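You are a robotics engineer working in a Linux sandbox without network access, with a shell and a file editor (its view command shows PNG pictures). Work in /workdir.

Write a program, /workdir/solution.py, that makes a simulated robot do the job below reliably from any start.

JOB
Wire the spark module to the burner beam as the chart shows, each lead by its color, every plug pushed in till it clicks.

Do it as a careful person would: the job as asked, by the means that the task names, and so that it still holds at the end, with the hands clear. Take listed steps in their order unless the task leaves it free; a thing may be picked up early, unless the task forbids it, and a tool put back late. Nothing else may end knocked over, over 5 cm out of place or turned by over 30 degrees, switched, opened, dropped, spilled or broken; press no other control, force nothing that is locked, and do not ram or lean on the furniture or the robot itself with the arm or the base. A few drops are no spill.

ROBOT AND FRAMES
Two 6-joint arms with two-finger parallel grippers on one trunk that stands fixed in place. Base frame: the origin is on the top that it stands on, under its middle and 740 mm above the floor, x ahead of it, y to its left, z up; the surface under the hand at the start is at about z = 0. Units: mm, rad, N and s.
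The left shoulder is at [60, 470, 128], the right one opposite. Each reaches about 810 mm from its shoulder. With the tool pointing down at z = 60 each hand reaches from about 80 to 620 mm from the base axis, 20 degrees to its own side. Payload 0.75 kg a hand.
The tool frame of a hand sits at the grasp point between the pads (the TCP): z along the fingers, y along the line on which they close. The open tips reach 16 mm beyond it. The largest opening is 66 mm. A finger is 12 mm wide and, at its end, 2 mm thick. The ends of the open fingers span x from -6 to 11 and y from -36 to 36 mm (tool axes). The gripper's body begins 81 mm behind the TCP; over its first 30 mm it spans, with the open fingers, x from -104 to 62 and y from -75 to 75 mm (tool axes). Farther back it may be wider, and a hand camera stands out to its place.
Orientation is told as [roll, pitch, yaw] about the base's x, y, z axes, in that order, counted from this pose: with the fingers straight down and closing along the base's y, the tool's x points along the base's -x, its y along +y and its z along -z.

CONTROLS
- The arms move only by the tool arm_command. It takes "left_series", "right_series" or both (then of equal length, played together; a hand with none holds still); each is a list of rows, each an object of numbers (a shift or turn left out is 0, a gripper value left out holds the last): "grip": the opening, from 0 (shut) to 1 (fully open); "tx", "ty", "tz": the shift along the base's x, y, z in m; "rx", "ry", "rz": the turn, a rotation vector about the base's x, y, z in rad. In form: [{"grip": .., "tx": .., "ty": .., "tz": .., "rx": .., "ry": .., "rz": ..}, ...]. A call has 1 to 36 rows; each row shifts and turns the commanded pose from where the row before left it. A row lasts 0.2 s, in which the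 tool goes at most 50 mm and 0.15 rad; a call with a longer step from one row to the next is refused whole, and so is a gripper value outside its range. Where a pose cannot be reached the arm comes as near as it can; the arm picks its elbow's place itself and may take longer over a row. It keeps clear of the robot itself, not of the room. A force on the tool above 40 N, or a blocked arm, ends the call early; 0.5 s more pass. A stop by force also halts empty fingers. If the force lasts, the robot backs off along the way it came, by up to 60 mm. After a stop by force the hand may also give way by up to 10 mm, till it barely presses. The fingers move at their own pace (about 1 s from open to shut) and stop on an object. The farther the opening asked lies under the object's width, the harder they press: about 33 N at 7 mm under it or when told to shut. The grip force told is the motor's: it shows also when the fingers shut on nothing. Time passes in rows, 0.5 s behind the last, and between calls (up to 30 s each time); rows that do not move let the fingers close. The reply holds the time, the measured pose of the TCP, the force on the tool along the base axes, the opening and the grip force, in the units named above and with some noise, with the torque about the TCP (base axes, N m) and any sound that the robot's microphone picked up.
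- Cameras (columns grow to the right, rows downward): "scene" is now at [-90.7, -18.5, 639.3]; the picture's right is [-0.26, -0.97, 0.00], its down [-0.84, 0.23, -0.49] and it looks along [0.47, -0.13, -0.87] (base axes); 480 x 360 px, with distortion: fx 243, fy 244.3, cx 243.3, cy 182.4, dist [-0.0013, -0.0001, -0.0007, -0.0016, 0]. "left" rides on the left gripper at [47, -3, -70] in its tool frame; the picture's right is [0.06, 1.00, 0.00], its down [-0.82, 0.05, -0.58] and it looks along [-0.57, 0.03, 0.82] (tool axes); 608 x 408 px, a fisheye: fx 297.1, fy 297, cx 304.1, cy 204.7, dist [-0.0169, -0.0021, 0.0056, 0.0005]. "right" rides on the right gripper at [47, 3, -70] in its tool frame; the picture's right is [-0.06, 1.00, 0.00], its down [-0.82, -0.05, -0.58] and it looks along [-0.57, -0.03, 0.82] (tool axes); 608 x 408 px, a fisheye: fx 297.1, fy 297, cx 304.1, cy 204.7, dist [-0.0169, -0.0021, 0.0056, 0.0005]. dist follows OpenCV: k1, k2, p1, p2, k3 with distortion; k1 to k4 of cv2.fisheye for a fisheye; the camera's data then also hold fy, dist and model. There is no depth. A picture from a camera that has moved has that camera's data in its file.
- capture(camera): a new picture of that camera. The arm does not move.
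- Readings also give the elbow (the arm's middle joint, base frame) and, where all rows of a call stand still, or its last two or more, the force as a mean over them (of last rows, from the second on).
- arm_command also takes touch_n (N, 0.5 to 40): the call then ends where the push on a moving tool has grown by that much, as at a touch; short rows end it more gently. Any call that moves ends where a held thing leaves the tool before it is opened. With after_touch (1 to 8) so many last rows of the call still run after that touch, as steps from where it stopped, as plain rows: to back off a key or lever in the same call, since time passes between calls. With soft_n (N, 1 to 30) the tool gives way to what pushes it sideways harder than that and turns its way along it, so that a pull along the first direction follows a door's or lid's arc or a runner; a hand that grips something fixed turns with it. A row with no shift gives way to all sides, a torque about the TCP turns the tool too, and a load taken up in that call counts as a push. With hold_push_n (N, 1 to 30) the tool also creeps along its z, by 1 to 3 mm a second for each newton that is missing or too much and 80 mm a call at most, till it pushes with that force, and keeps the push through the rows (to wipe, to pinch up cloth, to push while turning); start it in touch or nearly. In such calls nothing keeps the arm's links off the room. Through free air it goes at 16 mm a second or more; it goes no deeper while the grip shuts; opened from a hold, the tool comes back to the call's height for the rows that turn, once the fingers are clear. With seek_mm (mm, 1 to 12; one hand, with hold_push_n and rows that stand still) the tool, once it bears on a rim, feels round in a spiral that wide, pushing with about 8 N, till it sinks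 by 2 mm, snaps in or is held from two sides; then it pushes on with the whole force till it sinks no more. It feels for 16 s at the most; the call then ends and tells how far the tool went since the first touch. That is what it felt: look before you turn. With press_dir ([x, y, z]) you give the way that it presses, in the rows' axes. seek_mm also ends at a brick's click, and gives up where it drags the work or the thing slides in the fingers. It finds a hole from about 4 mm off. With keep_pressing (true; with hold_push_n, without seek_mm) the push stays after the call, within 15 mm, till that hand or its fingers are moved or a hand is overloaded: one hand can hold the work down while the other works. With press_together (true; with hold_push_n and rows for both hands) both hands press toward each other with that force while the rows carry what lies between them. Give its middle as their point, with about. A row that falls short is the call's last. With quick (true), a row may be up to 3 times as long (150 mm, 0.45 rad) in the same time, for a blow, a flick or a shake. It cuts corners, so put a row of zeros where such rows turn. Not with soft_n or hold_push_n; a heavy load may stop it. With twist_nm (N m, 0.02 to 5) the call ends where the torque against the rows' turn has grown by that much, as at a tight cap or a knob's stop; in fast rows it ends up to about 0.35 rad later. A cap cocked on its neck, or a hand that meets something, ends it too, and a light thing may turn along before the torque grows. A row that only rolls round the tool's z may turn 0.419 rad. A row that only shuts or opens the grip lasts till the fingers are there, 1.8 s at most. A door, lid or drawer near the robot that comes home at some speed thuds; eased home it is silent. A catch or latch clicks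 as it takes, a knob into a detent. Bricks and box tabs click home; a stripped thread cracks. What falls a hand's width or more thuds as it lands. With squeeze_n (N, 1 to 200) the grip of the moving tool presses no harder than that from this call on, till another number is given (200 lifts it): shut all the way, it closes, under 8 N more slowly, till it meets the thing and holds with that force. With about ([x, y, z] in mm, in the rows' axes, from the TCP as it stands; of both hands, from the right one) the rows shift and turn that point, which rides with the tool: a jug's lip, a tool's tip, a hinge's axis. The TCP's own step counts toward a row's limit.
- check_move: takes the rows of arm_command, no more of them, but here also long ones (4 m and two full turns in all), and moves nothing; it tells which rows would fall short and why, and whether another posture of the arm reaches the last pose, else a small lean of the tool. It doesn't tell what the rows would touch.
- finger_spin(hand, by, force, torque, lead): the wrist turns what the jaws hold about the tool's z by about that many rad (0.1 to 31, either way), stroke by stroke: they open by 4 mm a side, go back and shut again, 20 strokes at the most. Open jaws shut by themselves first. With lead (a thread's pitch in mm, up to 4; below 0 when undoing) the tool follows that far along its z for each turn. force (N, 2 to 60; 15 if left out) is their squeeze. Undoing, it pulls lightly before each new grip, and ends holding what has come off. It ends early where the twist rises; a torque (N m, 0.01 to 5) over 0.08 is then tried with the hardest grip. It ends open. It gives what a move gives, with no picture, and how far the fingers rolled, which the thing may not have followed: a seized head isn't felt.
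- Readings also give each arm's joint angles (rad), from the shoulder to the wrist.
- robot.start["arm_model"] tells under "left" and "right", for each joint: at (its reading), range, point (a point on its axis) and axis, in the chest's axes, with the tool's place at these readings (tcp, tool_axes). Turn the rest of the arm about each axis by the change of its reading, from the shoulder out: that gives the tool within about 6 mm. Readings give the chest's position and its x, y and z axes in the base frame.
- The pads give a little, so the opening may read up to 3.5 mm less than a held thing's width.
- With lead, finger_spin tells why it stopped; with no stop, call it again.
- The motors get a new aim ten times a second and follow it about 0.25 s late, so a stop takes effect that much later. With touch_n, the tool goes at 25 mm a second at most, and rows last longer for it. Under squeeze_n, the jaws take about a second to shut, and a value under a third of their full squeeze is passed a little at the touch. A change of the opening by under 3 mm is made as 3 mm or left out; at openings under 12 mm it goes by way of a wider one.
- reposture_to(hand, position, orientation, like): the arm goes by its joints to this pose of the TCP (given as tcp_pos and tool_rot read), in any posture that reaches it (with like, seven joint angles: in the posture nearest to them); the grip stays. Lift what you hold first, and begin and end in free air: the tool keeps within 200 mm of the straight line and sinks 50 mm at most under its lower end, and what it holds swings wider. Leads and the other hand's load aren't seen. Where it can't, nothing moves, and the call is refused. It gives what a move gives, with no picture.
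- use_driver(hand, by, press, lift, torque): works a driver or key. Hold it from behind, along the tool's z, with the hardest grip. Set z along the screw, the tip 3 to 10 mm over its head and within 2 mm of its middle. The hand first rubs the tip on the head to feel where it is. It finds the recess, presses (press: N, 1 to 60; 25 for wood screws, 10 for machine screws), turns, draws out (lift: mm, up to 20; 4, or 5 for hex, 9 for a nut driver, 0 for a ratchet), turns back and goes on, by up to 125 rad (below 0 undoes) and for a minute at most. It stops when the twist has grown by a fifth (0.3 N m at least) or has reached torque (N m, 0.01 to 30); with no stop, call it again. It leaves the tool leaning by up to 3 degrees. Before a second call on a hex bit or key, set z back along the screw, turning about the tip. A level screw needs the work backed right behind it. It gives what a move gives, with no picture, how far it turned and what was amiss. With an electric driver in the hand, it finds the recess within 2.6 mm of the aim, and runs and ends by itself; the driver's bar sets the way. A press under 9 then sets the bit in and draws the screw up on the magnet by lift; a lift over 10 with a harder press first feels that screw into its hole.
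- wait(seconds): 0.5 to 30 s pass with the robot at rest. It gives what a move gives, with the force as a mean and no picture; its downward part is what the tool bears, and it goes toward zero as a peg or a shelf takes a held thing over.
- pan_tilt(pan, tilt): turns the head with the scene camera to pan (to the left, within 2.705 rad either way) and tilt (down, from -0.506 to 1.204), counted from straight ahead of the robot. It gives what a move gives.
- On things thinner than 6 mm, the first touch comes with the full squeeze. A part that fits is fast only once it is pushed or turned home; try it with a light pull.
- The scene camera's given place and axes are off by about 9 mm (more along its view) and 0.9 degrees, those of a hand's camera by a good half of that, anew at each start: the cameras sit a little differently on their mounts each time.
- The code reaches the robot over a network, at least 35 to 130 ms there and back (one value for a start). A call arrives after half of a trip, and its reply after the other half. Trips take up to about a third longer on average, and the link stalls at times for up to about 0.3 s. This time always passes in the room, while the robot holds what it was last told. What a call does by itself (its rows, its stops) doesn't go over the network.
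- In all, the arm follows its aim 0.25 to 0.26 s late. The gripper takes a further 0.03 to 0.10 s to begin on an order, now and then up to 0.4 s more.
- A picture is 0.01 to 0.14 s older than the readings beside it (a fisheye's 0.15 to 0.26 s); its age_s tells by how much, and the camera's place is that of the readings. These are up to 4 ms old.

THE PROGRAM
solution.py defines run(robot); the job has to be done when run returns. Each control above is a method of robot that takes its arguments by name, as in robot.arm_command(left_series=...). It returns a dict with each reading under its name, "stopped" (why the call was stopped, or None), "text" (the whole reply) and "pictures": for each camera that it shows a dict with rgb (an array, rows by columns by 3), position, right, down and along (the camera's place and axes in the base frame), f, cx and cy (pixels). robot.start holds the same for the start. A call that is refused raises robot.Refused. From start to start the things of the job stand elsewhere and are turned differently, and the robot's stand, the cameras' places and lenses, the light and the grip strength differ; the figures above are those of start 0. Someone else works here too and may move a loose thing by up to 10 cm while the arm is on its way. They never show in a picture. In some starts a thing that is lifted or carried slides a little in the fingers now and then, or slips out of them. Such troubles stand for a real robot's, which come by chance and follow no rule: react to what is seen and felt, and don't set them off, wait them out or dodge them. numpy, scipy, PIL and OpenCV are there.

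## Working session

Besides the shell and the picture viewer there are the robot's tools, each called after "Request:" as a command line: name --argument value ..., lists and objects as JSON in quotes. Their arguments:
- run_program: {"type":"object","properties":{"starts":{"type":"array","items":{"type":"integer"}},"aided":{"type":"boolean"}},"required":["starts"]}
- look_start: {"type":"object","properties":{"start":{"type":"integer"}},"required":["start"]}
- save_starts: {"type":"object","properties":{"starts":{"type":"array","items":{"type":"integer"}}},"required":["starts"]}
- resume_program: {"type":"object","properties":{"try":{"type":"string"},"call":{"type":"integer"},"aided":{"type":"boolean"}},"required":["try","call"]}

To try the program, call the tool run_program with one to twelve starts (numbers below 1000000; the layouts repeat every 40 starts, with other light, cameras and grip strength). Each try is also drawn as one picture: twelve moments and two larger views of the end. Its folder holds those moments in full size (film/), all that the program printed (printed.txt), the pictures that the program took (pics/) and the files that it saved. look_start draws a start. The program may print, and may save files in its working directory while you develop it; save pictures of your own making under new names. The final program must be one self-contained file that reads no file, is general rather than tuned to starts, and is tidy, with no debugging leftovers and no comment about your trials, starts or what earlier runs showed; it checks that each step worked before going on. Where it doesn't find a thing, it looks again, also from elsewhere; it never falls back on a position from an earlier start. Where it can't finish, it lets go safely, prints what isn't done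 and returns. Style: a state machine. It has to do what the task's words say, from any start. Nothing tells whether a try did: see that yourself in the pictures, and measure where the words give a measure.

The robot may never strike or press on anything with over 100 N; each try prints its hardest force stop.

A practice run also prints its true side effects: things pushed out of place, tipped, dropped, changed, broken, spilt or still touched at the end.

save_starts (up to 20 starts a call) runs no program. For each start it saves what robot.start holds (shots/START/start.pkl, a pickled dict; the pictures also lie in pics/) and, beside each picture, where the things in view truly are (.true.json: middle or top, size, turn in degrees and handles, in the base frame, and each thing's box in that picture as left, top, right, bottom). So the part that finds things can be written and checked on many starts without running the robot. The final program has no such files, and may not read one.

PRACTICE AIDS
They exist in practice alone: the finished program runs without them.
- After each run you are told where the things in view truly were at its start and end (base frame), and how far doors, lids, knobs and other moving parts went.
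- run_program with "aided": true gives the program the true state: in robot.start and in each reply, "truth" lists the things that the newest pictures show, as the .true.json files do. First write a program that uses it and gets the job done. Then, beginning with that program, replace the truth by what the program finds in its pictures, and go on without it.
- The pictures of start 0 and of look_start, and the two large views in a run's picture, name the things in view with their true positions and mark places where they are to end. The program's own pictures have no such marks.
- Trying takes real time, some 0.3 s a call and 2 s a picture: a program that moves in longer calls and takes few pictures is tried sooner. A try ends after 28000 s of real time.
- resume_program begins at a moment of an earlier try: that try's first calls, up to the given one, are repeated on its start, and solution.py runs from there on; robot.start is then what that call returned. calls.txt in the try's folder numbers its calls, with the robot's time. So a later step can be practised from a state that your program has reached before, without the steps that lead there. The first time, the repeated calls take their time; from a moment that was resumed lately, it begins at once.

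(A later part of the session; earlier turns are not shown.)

```bash
cd /workdir; cat src/p0_head.py src/p1_geometry.py; cat dev/debug.py; cat dev/off.py dev/ver.py dev/ed.py
```

```text
"""Wires the spark module to the burner beam as the chart shows.

The hand cameras find the sockets by their printed labels, which also tells where each hand truly is.
Each plug is picked up, lined up with its socket by sight and pushed till it clicks; a plug that the
arm on its socket's side cannot reach is first laid in the middle of the table by the other arm.
"""
from collections import Counter, namedtuple
from enum import Enum
from functools import cached_property, lru_cache

import cv2
import numpy as np
from numpy.linalg import inv
from numpy.polynomial.polynomial import polyval
from scipy import ndimage
from scipy.linalg import block_diag
from scipy.optimize import linear_sum_assignment
from scipy.spatial.transform import Rotation

AHEAD, LEFT, UP = np.eye(3)
FINGERS_DOWN = np.diag([-1.0, 1.0, -1.0])
SIDES = {'left': 1, 'right': -1}
FULL_OPENING = 66.0
EASY_STRETCH, FULL_STRETCH = 0.96, 0.985
OUT_OF_REACH = 1000 * AHEAD

# The work frame lies on the table under socket C: x into the sockets, y to the left, z up (mm).
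SOCKET_HEIGHT = 32.0
MODULE_DEPTH, MODULE_HALF_WIDTH, MODULE_HEIGHT = 32.0, 88.0, 64.0
BEAM_HALF_WIDTH, BEAM_HEIGHT = 300.0, 72.0
RING_RADIUS, HOLE_RADIUS = 11.8, 2.2
BUTTON = np.array([14.0, 0.0, 73.0])
MODULE_SOCKETS = {'A': 68.0, 'B': 34.0, 'C': 0.0, 'D': -34.0, 'GND': -68.0}
BEAM_SOCKETS = {'1': 245.0, '2': 165.0, 'GND': -120.0, '3': -185.0, '4': -255.0}

# Width and pen strokes of each printed character, for a height of 100.
GLYPHS = {
    'A': (98, '8,104 45,0 52,0 90,104|24,66 74,66'),
    'B': (89, '10,0 10,100|9,7 56,6 74,20 71,36 56,48 9,49|57,47 76,61 81,79 58,95 9,93'),
    'C': (95, '84,21 72,12 51,3 24,15 12,35 12,66 25,85 51,97 72,88 85,77'),
    'D': (89, '10,0 10,100|10,8 42,6 67,17 79,37 78,63 67,83 42,94 10,91'),
    'G': (98, '85,21 72,11 51,3 24,15 12,35 12,66 25,85 55,96 89,80 89,56 60,56'),
    'N': (86, '9,104 9,0 14,0 72,100 77,100 77,-4'),
    '1': (68, '8,21 36,7 35,92|0,94 68,93'),
    '2': (70, '11,22 21,12 43,8 59,23 53,44 21,71 7,90 70,92'),
    '3': (72, '10,21 22,9 48,9 60,24 52,42 31,48 54,54 62,74 48,92 22,91 9,76'),
    '4': (78, '56,104 57,0 52,0 5,70 78,71'),
}

# A plug's frame lies in the middle of its barrel, x toward the pin.
BARREL_RADIUS, BARREL_HALF, BOOT_END, PIN_LENGTH = 6.5, 12.75, -24.0, 13.5
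PIN_TIP = np.array([BARREL_HALF + PIN_LENGTH, 0, 0])
CABLE_RADIUS, PIN_RADIUS = 2.0, 2.0
HUES = {'red': 2, 'yellow': 44, 'green': 135, 'blue': 220}
COLOURS = (*HUES, 'white')
LEAD_REACH = 340.0

# A loose lead lies in a U; its middle is so many steps of 5 mm along the cable.
U_LENGTH, U_WIDTH, MIDDLE_STEP = 195.0, 80.0, 37

# The chart leans back behind the beam; it has a row for each lead, with a dark box at either end.
CHART_MIDDLE, CHART_LEAN = np.array([253.0, 0.0, 127.0]), 0.52
CHART_ROW_PITCH, CHART_BOX = 40.4, (33.7, 16.6)


# ---------------------------------------------------------------- geometry

def unit(v):
    return v / (np.linalg.norm(v, axis=-1, keepdims=True) + 1e-12)


def turn(vector):
    return cv2.Rodrigues(np.asarray(vector, float))[0]


def turn_vector(matrix):
    return Rotation.from_matrix(matrix).as_rotvec()


def wrap(angle):
    return (angle + np.pi) % (2 * np.pi) - np.pi


def heading(yaw, rise=0.0):
    return np.array([np.cos(yaw) * np.cos(rise), np.sin(yaw) * np.cos(rise), np.sin(rise)])


def frame(position=(0, 0, 0), axes=np.eye(3)):
    pose = np.eye(4)
    pose[:3, :3], pose[:3, 3] = axes, position
    return pose


def carry(pose, points):
    return np.asarray(points, float) @ pose[:3, :3].T + pose[:3, 3]


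def shifted(pose, shift):
    return frame(pose[:3, 3] + shift, pose[:3, :3])


def distance(one, other):
    return np.linalg.norm(one[:3, 3] - other[:3, 3])


def difference(start, end):
    """The shift and the rotation vector that lead from one pose to another."""
    return end[:3, 3] - start[:3, 3], turn_vector(end[:3, :3] @ start[:3, :3].T)


def hand_axes(yaw=0.0, pitch=0.0, roll=0.0):
    """Tool axes with the fingers leaning by pitch toward the heading yaw, rolled about that heading."""
    return turn([0, 0, yaw]) @ turn([roll, 0, 0]) @ turn([0, -pitch, 0]) @ FINGERS_DOWN


def estimate(mean, cover, residuals, guess=None, rounds=4):
    """Robust iterated Kalman update; residuals(x) gives errors in standard deviations."""
    state = (mean if guess is None else guess).copy()
    steps = np.sqrt(np.diag(cover)) * 1e-3 + 1e-8
    information = inv(cover)
    for count in range(rounds):
        errors = residuals(state)
        slopes = np.array([(residuals(state + step) - errors) / size
                           for step, size in zip(np.diag(steps), steps)]).T
        weights = np.ones(len(errors))
        for _ in range(4 if count else 1):
            weighted = slopes.T * weights
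            spread = inv(information + weighted @ slopes)
            change = spread @ (information @ (mean - state) - weighted @ errors)
            weights = 1 / (1 + ((errors + slopes @ change) / 2.5) ** 2)
        state += change
    return state, (spread + spread.T) / 2


class Chain:
    """Kinematics of one arm's six moving joints, in the base frame."""

    def __init__(self, start, side):
        model = start['arm_model'][side]
        chest = frame(start['chest position'], np.array(start['chest axes']).T)
        limits = np.array(model['range'])
        self.moving = limits[:, 1] > limits[:, 0]
        self.limits = limits[self.moving]
        self.rest = np.array(model['at'])[self.moving]
        self.points = carry(chest, model['point'])[self.moving]
        self.axes = unit(np.array(model['axis']) @ chest[:3, :3].T)[self.moving]
        axes = Rotation.from_matrix(np.array(model['tool_axes']).T).as_matrix()
        self.tool = chest @ frame(model['tcp'], axes)
        self.length = np.linalg.norm(np.diff(self.points[[1, 2, 4]], axis=0), axis=1).sum()

    def links(self, angles):
        poses = [np.eye(4)]
        for axis, point, angle in zip(self.axes, self.points, angles - self.rest):
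            axes = turn(axis * angle)
            poses.append(poses[-1] @ frame(point - axes @ point, axes))
        return np.array(poses[1:])

    def pose(self, angles):
        return self.links(angles)[-1] @ self.tool

    def stretch(self, pose):
        """The way from the shoulder to the wrist in that pose, in lengths of the arm."""
        return (carry(pose @ inv(self.tool), self.points[4]) - self.points[1]) / self.length

    def within_reach(self, pose):
        """The pose, drawn toward the shoulder if the arm is too short for it."""
        stretch = self.stretch(pose)
        return shifted(pose, -max(np.linalg.norm(stretch) - FULL_STRETCH - 0.005, 0) * self.length * unit(stretch))

    def jacobian(self, angles):
        links = self.links(angles)
        pose = links[-1] @ self.tool
        axes = np.einsum('nij,nj->ni', links[:, :3, :3], self.axes)
        points = np.einsum('nij,nj->ni', links[:, :3, :3], self.points) + links[:, :3, 3]
        return pose, np.vstack([np.cross(axes, pose[:3, 3] - points).T, axes.T])

    def solve(self, goal, angles):
        """Joint angles for a pose, found from the given ones, and the miss that remains."""
        scale = np.array([1, 1, 1, 200, 200, 200])
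        for _ in range(25):
            pose, jacobian = self.jacobian(angles)
            error = np.concatenate(difference(pose, goal)) * scale
            if np.abs(error).max() < 0.005:
                break
            jacobian *= scale[:, None]
            step = np.linalg.solve(jacobian.T @ jacobian + 4 * np.eye(6), jacobian.T @ error)
            angles = np.clip(angles + step / max(1, np.abs(step).max() / 0.4), *self.limits.T)
        return angles, np.abs(error).max()


# ---------------------------------------------------------------- pictures

def sample(image, pixels):
    """Bilinear values of a one-channel image at pixel places of any shape."""
    return ndimage.map_coordinates(image, [pixels[..., 1], pixels[..., 0]], order=1, mode='nearest')


def hits(mask, pixels):
    return sample(mask.view(np.uint8), np.round(pixels)) > 0


def peak_offset(before, middle, after):
    return np.clip(0.5 * (before - after) / np.minimum(before - 2 * middle + after, -1e-9), -1, 1)


def find_edges(field, pixels, normals, reach):
    """Where the field falls most steeply along each normal, and by how much it falls there."""
    along = np.arange(-reach - 1.5, reach + 1.51, 0.5)
    values = sample(field, pixels[:, None] + along[:, None] * normals[:, None])
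    falls = values[:, :-4] - values[:, 4:]
    best = 1 + falls[:, 1:-1].argmax(1)
    rows = np.arange(len(falls))
    offset = along[best + 2] + 0.5 * peak_offset(*(falls[rows, best + k] for k in (-1, 0, 1)))
    return pixels + offset[:, None] * normals, falls[rows, best]


class View:
    """A picture, its lens, and the camera's pose in the frame that is being worked in."""

    def __init__(self, picture):
        self.rgb = np.asarray(picture['rgb'], np.float32)
        self.grey = self.rgb.mean(2)
        self.focal = np.array([picture['f'], picture.get('fy', picture['f'])])
        self.centre = np.array([picture['cx'], picture['cy']])
        self.fisheye = picture.get('model') == 'fisheye'
        self.bend = np.r_[1, picture['dist']] if self.fisheye else None
        axes = np.array([picture[name] for name in ('right', 'down', 'along')]).T
        self.pose = frame(picture['position'], Rotation.from_matrix(axes).as_matrix())
        self.open = np.ones(self.grey.shape, np.float32)
        self.mount, self.opening, self.marks, self.seated = np.eye(4), FULL_OPENING, {}, []

    @property
    def eye(self):
        return self.pose[:3, 3]

    @cached_property
    def colours(self):
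        return Colours(self)

    def project(self, points, pose=None):
        pose = self.pose if pose is None else pose
        local = (np.asarray(points, float) - pose[:3, 3]) @ pose[:3, :3]
        if not self.fisheye:
            return local[..., :2] / np.maximum(local[..., 2:], 1e-6) * self.focal + self.centre
        angle = np.arctan2(np.linalg.norm(local[..., :2], axis=-1), local[..., 2])
        radius = angle * polyval(angle ** 2, self.bend)
        return unit(local[..., :2]) * radius[..., None] * self.focal + self.centre

    def rays(self, pixels):
        flat = (np.asarray(pixels, float) - self.centre) / self.focal
        radius = np.linalg.norm(flat, axis=-1, keepdims=True)
        angle = np.arctan(radius)
        if self.fisheye:
            angle = radius
            for _ in range(4):
                angle = radius / polyval(angle ** 2, self.bend)
        return np.concatenate([unit(flat) * np.sin(angle), np.cos(angle)], -1) @ self.pose[:3, :3].T

    def on_level(self, pixels, height):
        rays = self.rays(pixels)
        return self.eye + rays * (height - self.eye[2]) / np.minimum(rays[..., 2:], -1e-3)

    def grain(self, point):
        """The size of a pixel at that point, in mm."""
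        return np.linalg.norm(point - self.eye, axis=-1) / self.focal[0]

    def sees(self, pixels):
        size = np.array(self.grey.shape[::-1])
        inside = ((pixels > 1) & (pixels < size - 2)).all(-1)
        return inside & (sample(self.open, pixels) > 0.99)

    def upright(self, middle, half_width, half_height, step, lean=0.0):
        """Pixel places of a patch that stands facing the robot, as the robot would see it."""
        across, down = (np.arange(-round(half / step), round(half / step) + 1) * step
                        for half in (half_width, half_height))
        return self.project(middle - across[None, :, None] * LEFT - down[:, None, None] * heading(0, np.pi / 2 - lean))


# ================================================================ development wrapper
import pickle as _pk, time as _tm, traceback as _tb
np.set_printoptions(precision=1, suppress=True, linewidth=220)
_LOG = []; _SNAP = {}; _G = {'n': 0, 'pic': 0, 'truth': None, 'job': None, 't0': _tm.time(), 'sim': 0}
_OUT = open('trace.txt', 'w')
def _p(*a):
    print(*a, file=_OUT, flush=True)
class _Robot:
    def __init__(s, r): s.r = r; s.start = r.start; s.Refused = r.Refused
    def __getattr__(s, k):
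        f = getattr(s.r, k)
        def g(**kw):
            rep = f(**kw); _G['n'] += 1; _G['rep'] = rep
            _G['sim'] = rep.get('time_s', _G['sim'])
            if rep.get('pictures'):
                _G['pic'] += 1; _G['truth'] = rep.get('truth')
                _G['raw'] = {c: {a: b for a, b in p.items() if a != 'rgb'} for c, p in rep['pictures'].items()}
            if rep.get('heard'): _p('     HEARD', rep['heard'])
            if rep.get('stopped'): _p('     STOPPED', rep['stopped'])
            return rep
        return g
def _pose(T): return f"{T[:3,3]} y{np.degrees(yaw_of(T)):.1f} r{np.degrees(np.arcsin(T[2,0])):.1f}"
def _truth(colour):
    return ' '.join(f"T{t['centre']} y{t['yaw']+90:.0f} r{t['tilt']-90:.0f}" for t in (_G['truth'] or []) if t['name'] == colour + ' plug')
def _wrap(owner, name, after):
    f = getattr(owner, name) if not isinstance(owner, dict) else owner[name]
    def g(*a, **k):
        r = f(*a, **k); after(r, *a, **k); return r
    if isinstance(owner, dict): owner[name] = g
    else: setattr(owner, name, g)
def _moved(r, arm, *goals, **k):
    s, w = difference(goals[-1], arm.pose)
    _p(f"   #{_G['n']} {arm.side[0]} mv {goals[-1][:3,3]} err {s} rot {np.degrees(w)} F {arm.force} w {arm.opening} {k.get('push') or ''} st {arm.strain(arm.angles):.2f}")
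_MOV = []
_move0 = Arm.move
def _move(arm, *goals, **k):
    d = dict(side=arm.side, start=arm.angles, way0=arm.lag.way.copy(), aim0=arm.aim, path=arm.route(goals, k.get('pace', 42.0)), k=k, state=_G.get('state'), work=arm.locator.parts()[1], w=arm.opening)
    _move0(arm, *goals, **k)
    d.update(n=_G['n'], end=arm.angles, way=arm.lag.way.copy(), aim=arm.aim, force=arm.force, torque=_G['rep'][arm.side + '_wrist_torque']); _MOV.append(d); _moved(None, arm, *goals, **k)
Arm.move = _move
_wrap(Arm, 'grip', lambda r, arm, o: _p(f"   #{_G['n']} grip {o} -> {arm.opening}"))
_look0 = Arm.look
def _look(arm, seated=(), held=None):
    b = arm.pose; t = _tm.process_time(); pre = (arm.locator.state.copy(), arm.locator.cover.copy()); v = _look0(arm, seated, held)
    _p(f"   #{_G['n']} pic{_G['pic']} {arm.side[0]} marks {len(v.marks)} jump {difference(b, arm.pose)[0]} cpu {_tm.process_time()-t:.1f}")
    _LOG.append(dict(n=_G['n'], pic=_G['pic'], side=arm.side, raw=_G['raw'][arm.side], pose=v.pose, mount=v.mount, opening=v.opening, marks=v.marks, seated=[tuple(s) for s in seated],
                     held=held, truth=_G['truth'], angles=arm.angles, pre=pre, work=arm.locator.parts()[1], fits=[], state=_G.get('state'), colour=_G['job'].colour))
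    return v
Arm.look = _look
def _refit(r, view, colour, expected, *a):
    _LOG[-1]['fits'].append((colour, expected, r, a))
    _p('     refit', colour, 'NONE' if r is None else _pose(r) + f" d {(inv(expected) @ r)[:3,3]}", _truth(colour))
_wrap(globals(), 'refit_plug', _refit)
_wrap(globals(), 'refit_held', lambda r, v, c, e: _LOG[-1]['fits'].append((c, e, r, 'held')))
def _found(r, view, colour):
    for q, T in r: _LOG[-1]['fits'].append((colour, None, T, q))
    if _G.get('state') != 'calibrate': _p('     found', colour, [f"{q:.2f} " + _pose(T) for q, T in r], _truth(colour))
_wrap(globals(), 'find_plugs', _found)
_wrap(globals(), 'fit_mount', lambda r, *a: _p('     mount', r[0][:3, 3], '%.2f' % r[1]))
_wrap(globals(), 'read_chart', lambda r, v: _p('     chart', r and {c: (a.label, b.label) for c, (a, b) in r.items()}))
_wrap(Job, 'check_hold', lambda r, j: _p('     pin', j.pin_offset() if j.errand.socket else '', 'held', j.held[:3, 3], 'vs first', *[x * k for x, k in zip(difference(j.first_hold, j.held), (1, 57.3))]))
_wrap(Job, 'protrusion', lambda r, j, s, c: _p('     gap', c, s[:2], '%.1f' % r))
_wrap(globals(), 'lying_across', lambda r, v, c, p, course: (_p('     across', c, r, 'steps', len(course)), _LOG[-1].setdefault('courses', []).append(course)))
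_wrap(globals(), 'refit_cable', lambda r, v, c, s: _p('     cable', c, 'NONE' if r is None else _pose(r) + f" d {(inv(s) @ r)[:3,3]}"))
def _state(name):
    f = getattr(Job, name)
    def g(job):
        _G['state'] = name
        _p(f"{name.upper()} {job.colour} #{_G['n']} sim {_G['sim']:.0f} real {_tm.time()-_G['t0']:.0f}")
        if name in ('choose', 'uncover', 'inspect'):
            _SNAP[_G['n'], name] = _pk.dumps(dict(n=_G['n'], arms=[{k: v for k, v in vars(a).items() if k not in ('robot', 'locator', 'chain', 'lag')} | {'lagv': {k: v for k, v in vars(a.lag).items() if k != 'chain'}} | {'loc': {k: v for k, v in vars(a.locator).items() if k != 'chain'}} for a in job.arms],
                          arm=job.arm.side, chart={c: [tuple(s) for s in p] for c, p in job.chart.items()}, seated=[tuple(s) for s in job.seated], sightings=job.sightings, under=job.under, colour=job.colour, plug=job.plug, state=name))
        try: r = f(job)
        except Trouble as e: _p('  TROUBLE', e); raise
        if name == 'plan' and r == State.REACH:
            e = job.errand; _p('   errand', e.grip.arm.side, e.grip.pitch, e.grip.flipped, _pose(e.plug), '->', e.socket and e.socket[:2], _pose(e.target), 'roll %.2f' % e.target[2, 1])
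        if name == 'survey' and r == State.SHIFT:
            h = job.haul; g = h.pinch.grip; _p('   errand haul', job.colour, g.arm.side, g.pitch, g.flipped, h.pinch.step, _pose(h.pinch.spot), '->', _pose(h.target))
        if name == 'calibrate':
            for c, s in job.sightings.items(): _p('   ', c, [_pose(T) for T in s])
            for a in job.arms: _p('   ', a.side, np.degrees(a.locator.state[:6]), a.locator.state[6:9], np.degrees(a.locator.state[9]))
        return r
    setattr(Job, name, g)
for _s in State: _state(_s.name.lower())
_LIMIT = None
def run(robot):
    job = _G['job'] = Job(_Robot(robot))
    try: job.run()
    except Exception: _tb.print_exc(); _p(_tb.format_exc())
    finally:
        _pk.dump(_LOG, open('log.pkl', 'wb')); _pk.dump(_SNAP, open('snaps.pkl', 'wb')); _pk.dump((_MOV, {k: v for k, v in robot.start.items() if k != 'pictures'}), open('moves.pkl', 'wb'))
        print('calls', _G['n'], 'pics', _G['pic'], 'sim', _G['sim'], 'real %.0f' % (_tm.time() - _G['t0']), ' '.join(f"{getattr(k, 'name', getattr(k, 'label', k))}:{v}" for k, v in job.attempts.items() if type(k) is not tuple and getattr(k, 'name', '') in ('', 'SHIFT', 'UNCOVER', 'RECOVER', 'RESEAT', 'LAY_DOWN', 'PUSH')))
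"""offline restore of a job from a snapshot"""
from lib import *
import pickle as pk
from see import folder
class R:
    class Refused(Exception): pass
def restore(run,n=None,name='choose'):
    f=folder(run);st=pk.load(open(f+'/moves.pkl','rb'))[1];SS=pk.load(open(f+'/snaps.pkl','rb'))
    S=pk.loads(SS[(n,name) if n else sorted(SS)[0]]);r=R();r.start=dict(st,pictures={});job=Job(r)
    for a,d in zip(job.arms,S['arms']):
        vars(a.lag).update(d.pop('lagv'));vars(a.locator).update(d.pop('loc'));vars(a).update(d)
    job.arm=job.arms[S['arm']=='right'];job.chart={c:tuple(Socket(*s) for s in p) for c,p in S['chart'].items()}
    job.seated={Socket(*s) for s in S['seated']};job.clicked=set(job.seated);job.sightings,job.colour,job.plug=S['sightings'],S['colour'],S['plug'];return job
"""ver.py RUN starts: clicks, last gaps, and (aided) the true places of the plugs in the inspection pictures"""
from see import *
import re
for s in sys.argv[2].split(','):
    r=f'{sys.argv[1]}_{s}';f=folder(r);t=open(f+'/trace.txt').read();L=load(r)
    n=int(re.findall(r'INSPECT \w+ #(\d+)',t)[0]);seen={}
    for d in L.values():
        if d['n']>n:
            for x in d['truth'] or []:
                if x['name'].endswith('plug'): seen[x['name'][0],round(x['centre'][1]/5)]=x['centre']
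    g=[float(x) for x in re.findall(r'gap .* (\S+)\n',t)[-10:]]
    print(s,'clicks',t.count('HEARD snap'),'other',set(re.findall('HEARD (.*)',t))-{'snap'},'gaps',min(g),max(g),len(seen),sorted({(round(c[0]),round(c[2])) for c in seen.values()}))
def edit(path, *pairs):
    path='/workdir/src/'+[f for f in __import__('os').listdir('/workdir/src') if f.startswith(path)][0]
    s=open(path).read()
    for a,b in pairs:
        assert s.count(a)==1,(path,a,s.count(a))
        s=s.replace(a,b)
    open(path,'w').write(s)
def between(path,a,b,new):
    path='/workdir/src/'+[f for f in __import__('os').listdir('/workdir/src') if f.startswith(path)][0]
    s=open(path).read();i=s.index(a);j=s.index(b,i);open(path,'w').write(s[:i]+new+s[j:])
```

```bash
cd /workdir/dev; python ver.py 25 720,761,803,845,887,930,971,1013,1054,1096,1137,1185; grep -n "cannot reach" -B14 ../runs/025_start887/trace.txt | head -70 | cut -c1-220
```

```text
720 clicks 10 other set() gaps -0.7 -0.1 10 [(427, 32), (459, 32)]
761 clicks 10 other set() gaps -0.8 1.0 10 [(427, 32), (457, 32), (459, 32)]
803 clicks 10 other set() gaps -1.2 -0.3 10 [(477, 32), (509, 32)]
845 clicks 10 other set() gaps -0.8 -0.2 10 [(477, 32), (509, 32)]
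887 clicks 9 other set() gaps -1.1 0.3 10 [(158, 7), (427, 32), (458, 32), (459, 32)]
930 clicks 10 other set() gaps -0.7 -0.2 10 [(477, 32), (509, 32)]
971 clicks 10 other set() gaps -0.7 -0.0 10 [(477, 32), (509, 32)]
1013 clicks 10 other set() gaps -0.7 0.4 10 [(476, 32), (477, 32), (509, 32)]
1054 clicks 10 other set() gaps -1.1 -0.4 10 [(477, 32), (509, 32)]
1096 clicks 10 other set() gaps -0.8 -0.2 10 [(477, 32), (509, 32)]
1137 clicks 10 other set() gaps -0.8 -0.3 10 [(427, 32), (459, 32)]
1185 clicks 10 other set() gaps -1.1 -0.2 10 [(477, 32), (509, 32)]
603-   #349 pic119 l marks 4 jump [ 0.1 -0.3  0.1] cpu 0.7
604-     refit yellow [ 19.8 165.1  31.9] y-0.4 r-2.8 d [ 0.5  0.1 -0.1] T[459.0, 65.0, 32.0] y180 r0 T[158.0, -215.0, 7.0] y54 r0
605-     gap yellow ('beam', '2') -0.5
606-CHOOSE yellow #349 sim 692 real 1506
607-LOCATE yellow #349 sim 692 real 1506
608-   #350 l mv [-128.6  495.   229.7] err [ 0.7 -2.2 -0.1] rot [ 0.2 -0.1  0.1] F [ 1.  -0.9 -6.1] w 66.0  st 0.00
609-   #351 r mv [-345.4 -123.8  180. ] err [-4.  -3.1 -1.8] rot [-0.8  0.1  0.2] F [ 0.7 -7.  -3.4] w 65.3  st 0.00
610-   #352 pic120 r marks 0 jump [0. 0. 0.] cpu 0.0
611-     found yellow ['1.14 [-275.4 -112.8    1.9] y-123.6 r-7.2'] T[459.0, 65.0, 32.0] y180 r0 T[158.0, -215.0, 7.0] y54 r0
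612-PLAN yellow #352 sim 698 real 1512
613-   #353 r mv [-226.5   60.   200. ] err [ 6.6 -1.7 -0.5] rot [ 0.   0.1 -0.1] F [ -5.5 -12.   -5. ] w 65.3  st 0.00
614-   #354 pic121 r marks 8 jump [-0.1 -0.1 -0.2] cpu 1.0
615-   errand right 0 False [-275.4 -112.8    1.9] y-123.6 r0.0 -> None [-230.   -60.     6.5] y-34.4 r0.0 roll 0.00
616-REACH yellow #354 sim 702 real 1525
617:  TROUBLE the right arm cannot reach there
618-RECOVER yellow #354 sim 702 real 1525
619-   #355 grip 65.3 -> 65.3
620-   #356 r mv [-219.6   58.7  199.9] err [0.5 0.7 0. ] rot [-0.1  0.1 -0. ] F [ -5.4 -13.1  -5.4] w 65.3  st 0.00
621-CHOOSE yellow #356 sim 709 real 1528
622-LOCATE yellow #356 sim 709 real 1528
623-   #357 r mv [-305.7 -112.8  180. ] err [-2.8  0.3  3.2] rot [ 0.4 -0.2  0. ] F [3.1 9.1 3.3] w 65.3  st 0.00
624-   #358 pic122 r marks 2 jump [-0.2  0.1 -0.4] cpu 0.3
625-     found yellow ['1.17 [-278.5 -113.9    5.9] y-124.6 r-5.4'] T[459.0, 65.0, 32.0] y180 r0 T[158.0, -215.0, 7.0] y54 r0
626-PLAN yellow #358 sim 711 real 1532
627-   #359 r mv [-226.5   60.   200. ] err [ 4.  -0.  -3.6] rot [-0.4  0.2 -0.2] F [ -4.  -10.5  -3.7] w 65.3  st 0.00
628-   #360 pic123 r marks 8 jump [-0.2  0.1 -0.4] cpu 0.9
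629-   errand right 0 False [-278.5 -113.9    5.9] y-124.6 r-0.0 -> None [-230.   -60.     6.5] y-34.4 r0.0 roll 0.00
630-REACH yellow #360 sim 714 real 1550
631:  TROUBLE the right arm cannot reach there
632-RECOVER yellow #360 sim 714 real 1550
633-   #361 grip 65.3 -> 65.3
634-   #362 r mv [-222.2   60.7  195.9] err [ 0. -0.  0.] rot [-0. -0.  0.] F [-0.6 -4.5 -0.6] w 65.3  st 0.00
635-CHOOSE yellow #362 sim 720 real 1553
636-LOCATE yellow #362 sim 720 real 1553
637-   #363 r mv [-308.8 -113.9  180. ] err [ 1.4 -3.5  2.7] rot [ 0.5 -0.2  0.4] F [2.4 8.7 2.9] w 65.3  st 0.00
638-   #364 pic124 r marks 2 jump [-0.2  0.1 -0.4] cpu 0.3
639-     found yellow ['1.20 [-278.5 -113.7    5.4] y-124.7 r-6.1'] T[459.0, 65.0, 32.0] y180 r0 T[158.0, -215.0, 7.0] y54 r0
640-PLAN yellow #364 sim 722 real 1558
641-   #365 r mv [-226.5   60.   200. ] err [-2.1 -2.2 -0.6] rot [ 0.   0.1 -0.3] F [ -5.1 -12.5  -5.6] w 65.3  st 0.00
642-   #366 pic125 r marks 8 jump [ 0.   0.  -0.4] cpu 0.8
643-   errand right 0 False [-278.5 -113.7    5.4] y-124.7 r-0.0 -> None [-230.   -60.     6.5] y-34.4 r0.0 roll 0.00
644-REACH yellow #366 sim 725 real 1576
645:  TROUBLE the right arm cannot reach there
646-RECOVER yellow #366 sim 725 real 1576
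647-   #367 grip 65.3 -> 65.3
648-   #368 r mv [-228.3   58.6  199.2] err [ 0.7  1.  -0.5] rot [-0.1  0.1 -0. ] F [ -4.9 -13.4  -5.7] w 65.3  st 0.00
649-CHOOSE yellow #368 sim 732 real 1579
650-LOCATE yellow #368 sim 732 real 1579
651-   #369 r mv [-308.8 -113.7  180. ] err [ 0.1 -0.7  2.1] rot [ 0.3 -0.3  0.3] F [2.6 8.5 3.9] w 65.3  st 0.00
652-   #370 pic126 r marks 1 jump [-0.1  0.2 -0.2] cpu 0.2
653-     found yellow ['1.20 [-278.3 -113.8    5. ] y-125.1 r-4.2'] T[459.0, 65.0, 32.0] y180 r0 T[158.0, -215.0, 7.0] y54 r0
654-PLAN yellow #370 sim 734 real 1583
655-   errand right 0.3 False [-278.3 -113.8    5. ] y-125.1 r-0.0 -> ('module', 'A') [-12.8  68.   32. ] y0.0 r0.0 roll 0.00
656-REACH yellow #370 sim 734 real 1583
657:  TROUBLE the right arm cannot reach there
658-RECOVER yellow #370 sim 734 real 1583
659-   #371 grip 65.3 -> 65.3
660-   #372 r mv [-309.  -114.5  181.7] err [-0.1 -0.2 -0.1] rot [-0. -0. -0.] F [2.2 7.9 2.3] w 65.3  st 0.00
661-CHOOSE yellow #372 sim 737 real 1585
662-LOCATE yellow #372 sim 737 real 1585
663-   #373 r mv [-308.6 -113.8  180. ] err [ 1.   0.6 -1.5] rot [-0.6  0.4 -0. ] F [-2.5 -8.  -3.9] w 65.3  st 0.00
664-   #374 pic127 r marks 2 jump [ 0.1 -0.2  0.1] cpu 0.3
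665-     found yellow ['1.20 [-278.  -113.7    4.9] y-125.5 r-2.8'] T[459.0, 65.0, 32.0] y180 r0 T[158.0, -215.0, 7.0] y54 r0
666-PLAN yellow #374 sim 738 real 1589
667-   errand right 0.3 False [-278.  -113.7    4.9] y-125.5 r-0.0 -> ('module', 'A') [-12.8  68.   32. ] y0.0 r0.0 roll 0.00
668-REACH yellow #374 sim 738 real 1589
669:  TROUBLE the right arm cannot reach there
670-RECOVER yellow #374 sim 738 real 1590
671-   #375 grip 65.3 -> 65.3
672-   #376 r mv [-307.3 -112.8  179.1] err [ 0.2  0.2 -0.2] rot [-0.   0.   0.1] F [-1.8 -5.   0.4] w 65.3  st 0.00
```

```bash
cd /workdir/dev; grep -n "gap blue" ../runs/025_start761/trace.txt; grep -n "HEARD\|^PUSH\|^RESEAT\|^CHECK\|TROUBLE" ../runs/025_start761/trace.txt | head -60
```

```text
242:     gap blue ('beam', '3') 0.9
288:     gap blue ('module', 'D') -0.5
744:     gap blue ('beam', '3') 1.0
762:     gap blue ('module', 'D') -0.2
96:PUSH red #59 sim 110 real 306
100:     HEARD snap
107:CHECK red #67 sim 123 real 318
142:PUSH red #85 sim 153 real 388
147:     HEARD snap
154:CHECK red #94 sim 167 real 400
226:PUSH blue #133 sim 260 real 606
231:     HEARD snap
238:CHECK blue #142 sim 274 real 618
272:PUSH blue #159 sim 302 real 676
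276:     HEARD snap
284:CHECK blue #168 sim 316 real 689
356:PUSH green #207 sim 416 real 921
361:     HEARD snap
368:CHECK green #216 sim 430 real 935
402:PUSH green #233 sim 458 real 999
409:     HEARD snap
416:CHECK green #243 sim 472 real 1017
523:PUSH yellow #303 sim 608 real 1368
528:     HEARD snap
535:CHECK yellow #312 sim 622 real 1386
570:PUSH yellow #330 sim 653 real 1436
574:     HEARD snap
582:CHECK yellow #339 sim 666 real 1450
662:PUSH white #382 sim 761 real 1613
667:     HEARD snap
674:CHECK white #391 sim 774 real 1624
715:PUSH white #413 sim 806 real 1665
719:     HEARD snap
726:CHECK white #421 sim 818 real 1677
734:CHECK white #423 sim 819 real 1679
740:CHECK white #425 sim 824 real 1683
746:CHECK white #427 sim 827 real 1686
752:CHECK white #429 sim 830 real 1689
758:CHECK white #431 sim 833 real 1692
764:CHECK white #433 sim 836 real 1695
770:CHECK white #435 sim 838 real 1698
776:CHECK white #437 sim 841 real 1701
782:CHECK white #439 sim 844 real 1703
789:CHECK white #442 sim 851 real 1709
```

```bash
cd /workdir/dev; sed -n 205,244p ../runs/025_start761/trace.txt | cut -c1-200; grep -n "gap" ../runs/025_start887/trace.txt | head -30;  grep -n "gap" ../runs/025_start1013/trace.txt | head -30
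```

```text
   #121 r mv [-223.1  122.6   69.2] err [-1.3 -0.4 -1.2] rot [ 0.   0.4 -0.1] F [1.3 3.2 4.8] w 44.0  st 0.00
   #122 pic43 r marks 9 jump [-0.1  0.1  0. ] cpu 1.3
     found blue ['1.20 [-199.9  198.6    7. ] y-18.5 r-5.1', '1.18 [-225.4  123.5    5.5] y-16.2 r-2.9'] T[240.0, 99.0, 7.0] y-22 r-2 T[214.0, 23.0, 7.0] y-16 r0
   #123 r mv [-223.6  123.    34.4] err [ 0.3 -0.2 -1.1] rot [-0.1 -0.  -0.3] F [0.2 3.4 4. ] w 26.9  st 0.00
   #124 pic44 r marks 5 jump [-0.   0.2  0.1] cpu 0.8
     refit blue [-225.4  123.6    5.4] y-16.0 r-2.1 d [ 0.   0.1 -0.2] T[240.0, 99.0, 7.0] y-22 r-2 T[214.0, 23.0, 7.0] y-16 r0
   #125 r mv [-223.8  123.1   17.2] err [ 0.4 -0.5  0.9] rot [ 0.2 -0.1  0.1] F [1.2 1.1 3.7] w 26.9  st 0.00
   #126 pic45 r marks 5 jump [-0.1  0.1 -0.3] cpu 0.8
     refit blue [-225.1  123.4    4.9] y-16.1 r-0.4 d [ 0.3 -0.1 -0.5] T[240.0, 99.0, 7.0] y-22 r-2 T[214.0, 23.0, 7.0] y-16 r0
GRASP blue #126 sim 249 real 577
   #127 grip 0 -> 11.5
ALIGN blue #127 sim 251 real 579
   #128 r mv [ -32.6 -185.    50.9] err [ 0.8 -1.1 -1.5] rot [-0.1  0.1  0.3] F [-8. -3.  1.] w 11.5  st 0.00
   #129 pic46 r marks 3 jump [-0.2 -0.1  0.6] cpu 0.6
     pin [-38.9  -1.5   6.2] held [ 4.4 -0.2 11.6] vs first [-0.6 -0.2 -0.4] [ 0.1 -1.5  0.2]
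   #130 r mv [  -6.8 -184.8   44.3] err [-0.7  2.   1.3] rot [ 0.1 -0.3 -0.2] F [-7.9 -4.1 -0.2] w 11.5  st 0.00
   #131 pic47 r marks 3 jump [ 0.3 -0.2 -0.5] cpu 0.7
     pin [-14.4   1.7   1.1] held [ 4.5 -0.2 11.4] vs first [-0.6 -0.2 -0.6] [ 0.1 -1.6  0.2]
   #132 r mv [   3.4 -184.8   44.2] err [-0.7  1.4  0.1] rot [ 0.1  0.2 -0. ] F [-8.7 -3.8 -0.3] w 11.5  st 0.00
   #133 pic48 r marks 2 jump [-0.1 -0.   0.4] cpu 0.7
     pin [-4.9  1.4  0.4] held [ 4.5 -0.2 11.4] vs first [-0.5 -0.2 -0.6] [ 0.1 -1.6  0.2]
PUSH blue #133 sim 260 real 606
   #134 r mv [   8.4 -184.8   44.1] err [ 2.1 -0.   1. ] rot [ 0.2 -0.3 -0.4] F [-8.9 -1.9 -1.4] w 11.5 11.0 st 0.00
   #135 r mv [  12.6 -184.8   44.1] err [ 2.8 -0.1  0.6] rot [ 0.2 -0.3 -0.3] F [-15.2  -3.6  -1.7] w 11.5 11.0 st 0.00
   #136 r mv [  17.4 -184.8   44.1] err [-0.7  0.1  0.8] rot [ 0.1  0.2 -0.3] F [-21.4  -5.5   0.3] w 11.5 11.0 st 0.00
   #137 r mv [  18.7 -184.8   44.1] err [ 0.5 -0.1  0.9] rot [ 0.2  0.1 -0.1] F [-19.6  -0.5  -1.5] w 11.5 17.0 st 0.00
     HEARD snap
   #138 r mv [  21.2 -184.8   44.1] err [-1.3  0.1  0.9] rot [ 0.1  0.3 -0.5] F [-34.3  -7.3  -1.6] w 11.5 17.0 st 0.00
   #139 r mv [  21.8 -184.8   44.1] err [-1.9  0.1  0.8] rot [ 0.1  0.4 -0.5] F [-25.9  -6.4   1.5] w 11.5 10.0 st 0.00
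RELEASE blue #139 sim 270 real 615
   #140 r mv [  19.9 -184.6   44.9] err [-0.  0. -0.] rot [ 0. -0. -0.] F [-10.5  -4.1   0.9] w 11.5  st 0.00
   #141 grip 23.0 -> 22.4
   #142 r mv [   5.  -184.5   90.1] err [-0.2 -1.  -1.5] rot [-0.2  0.2 -0.3] F [ 6.2  2.8 -3.9] w 22.4  st 0.00
CHECK blue #142 sim 274 real 618
   #143 r mv [  -3.4 -185.    94.1] err [0.5 0.6 1. ] rot [ 0.2 -0.1  0.2] F [-8.1 -3.4 -0.2] w 65.8  st 0.00
   #144 pic49 r marks 7 jump [-0.4  0.1 -0. ] cpu 1.2
     refit blue [  18.4 -184.8   32.1] y-0.5 r-1.4 d [-0.9  0.2  0.1] T[254.0, 48.0, 7.0] y87 r0 T[457.0, -285.0, 32.0] y0 r-1
     gap blue ('beam', '3') 0.9
CHOOSE blue #144 sim 276 real 627
LOCATE blue #144 sim 276 real 627
196:     gap white ('beam', '4') -0.9
250:     gap white ('module', 'C') -0.7
327:     gap blue ('beam', '3') 0.2
379:     gap blue ('module', 'D') -0.6
470:     gap red ('beam', '1') -0.3
516:     gap red ('module', 'B') -0.5
605:     gap yellow ('beam', '2') -0.5
807:     gap green ('beam', 'GND') -0.0
859:     gap green ('module', 'GND') -0.6
1251:     gap white ('beam', '4') -1.1
1257:     gap blue ('beam', '3') 0.3
1263:     gap green ('beam', 'GND') -0.1
1269:     gap green ('module', 'GND') -0.4
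1275:     gap blue ('module', 'D') -0.5
1281:     gap white ('module', 'C') -0.5
1287:     gap red ('module', 'B') -0.5
1294:     gap yellow ('beam', '2') -0.4
1300:     gap red ('beam', '1') -0.3
102:     gap red ('beam', '1') -0.2
149:     gap red ('module', 'B') -0.8
245:     gap blue ('beam', '3') -0.3
298:     gap blue ('module', 'D') -0.7
383:     gap green ('beam', 'GND') -0.4
428:     gap green ('module', 'GND') -0.8
584:     gap yellow ('beam', '2') 1.4
639:     gap yellow ('module', 'A') 2.2
745:     gap yellow ('module', 'A') 0.2
873:     gap white ('beam', '4') -0.7
920:     gap white ('module', 'C') -0.4
928:     gap red ('beam', '1') -0.3
934:     gap yellow ('beam', '2') 1.5
956:     gap yellow ('beam', '2') 0.0
962:     gap yellow ('module', 'A') 0.2
968:     gap red ('module', 'B') -0.5
974:     gap white ('module', 'C') -0.3
980:     gap blue ('module', 'D') -0.4
987:     gap green ('module', 'GND') -0.8
993:     gap green ('beam', 'GND') 0.1
999:     gap blue ('beam', '3') -0.2
1005:     gap white ('beam', '4') -0.9
1013:     gap white ('beam', '4') -0.7
1019:     gap blue ('beam', '3') -0.3
1025:     gap green ('beam', 'GND') -0.1
1031:     gap green ('module', 'GND') -0.3
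1037:     gap blue ('module', 'D') -0.4
1044:     gap white ('module', 'C') -0.4
1050:     gap red ('module', 'B') -0.5
1056:     gap yellow ('module', 'A') 0.4
```

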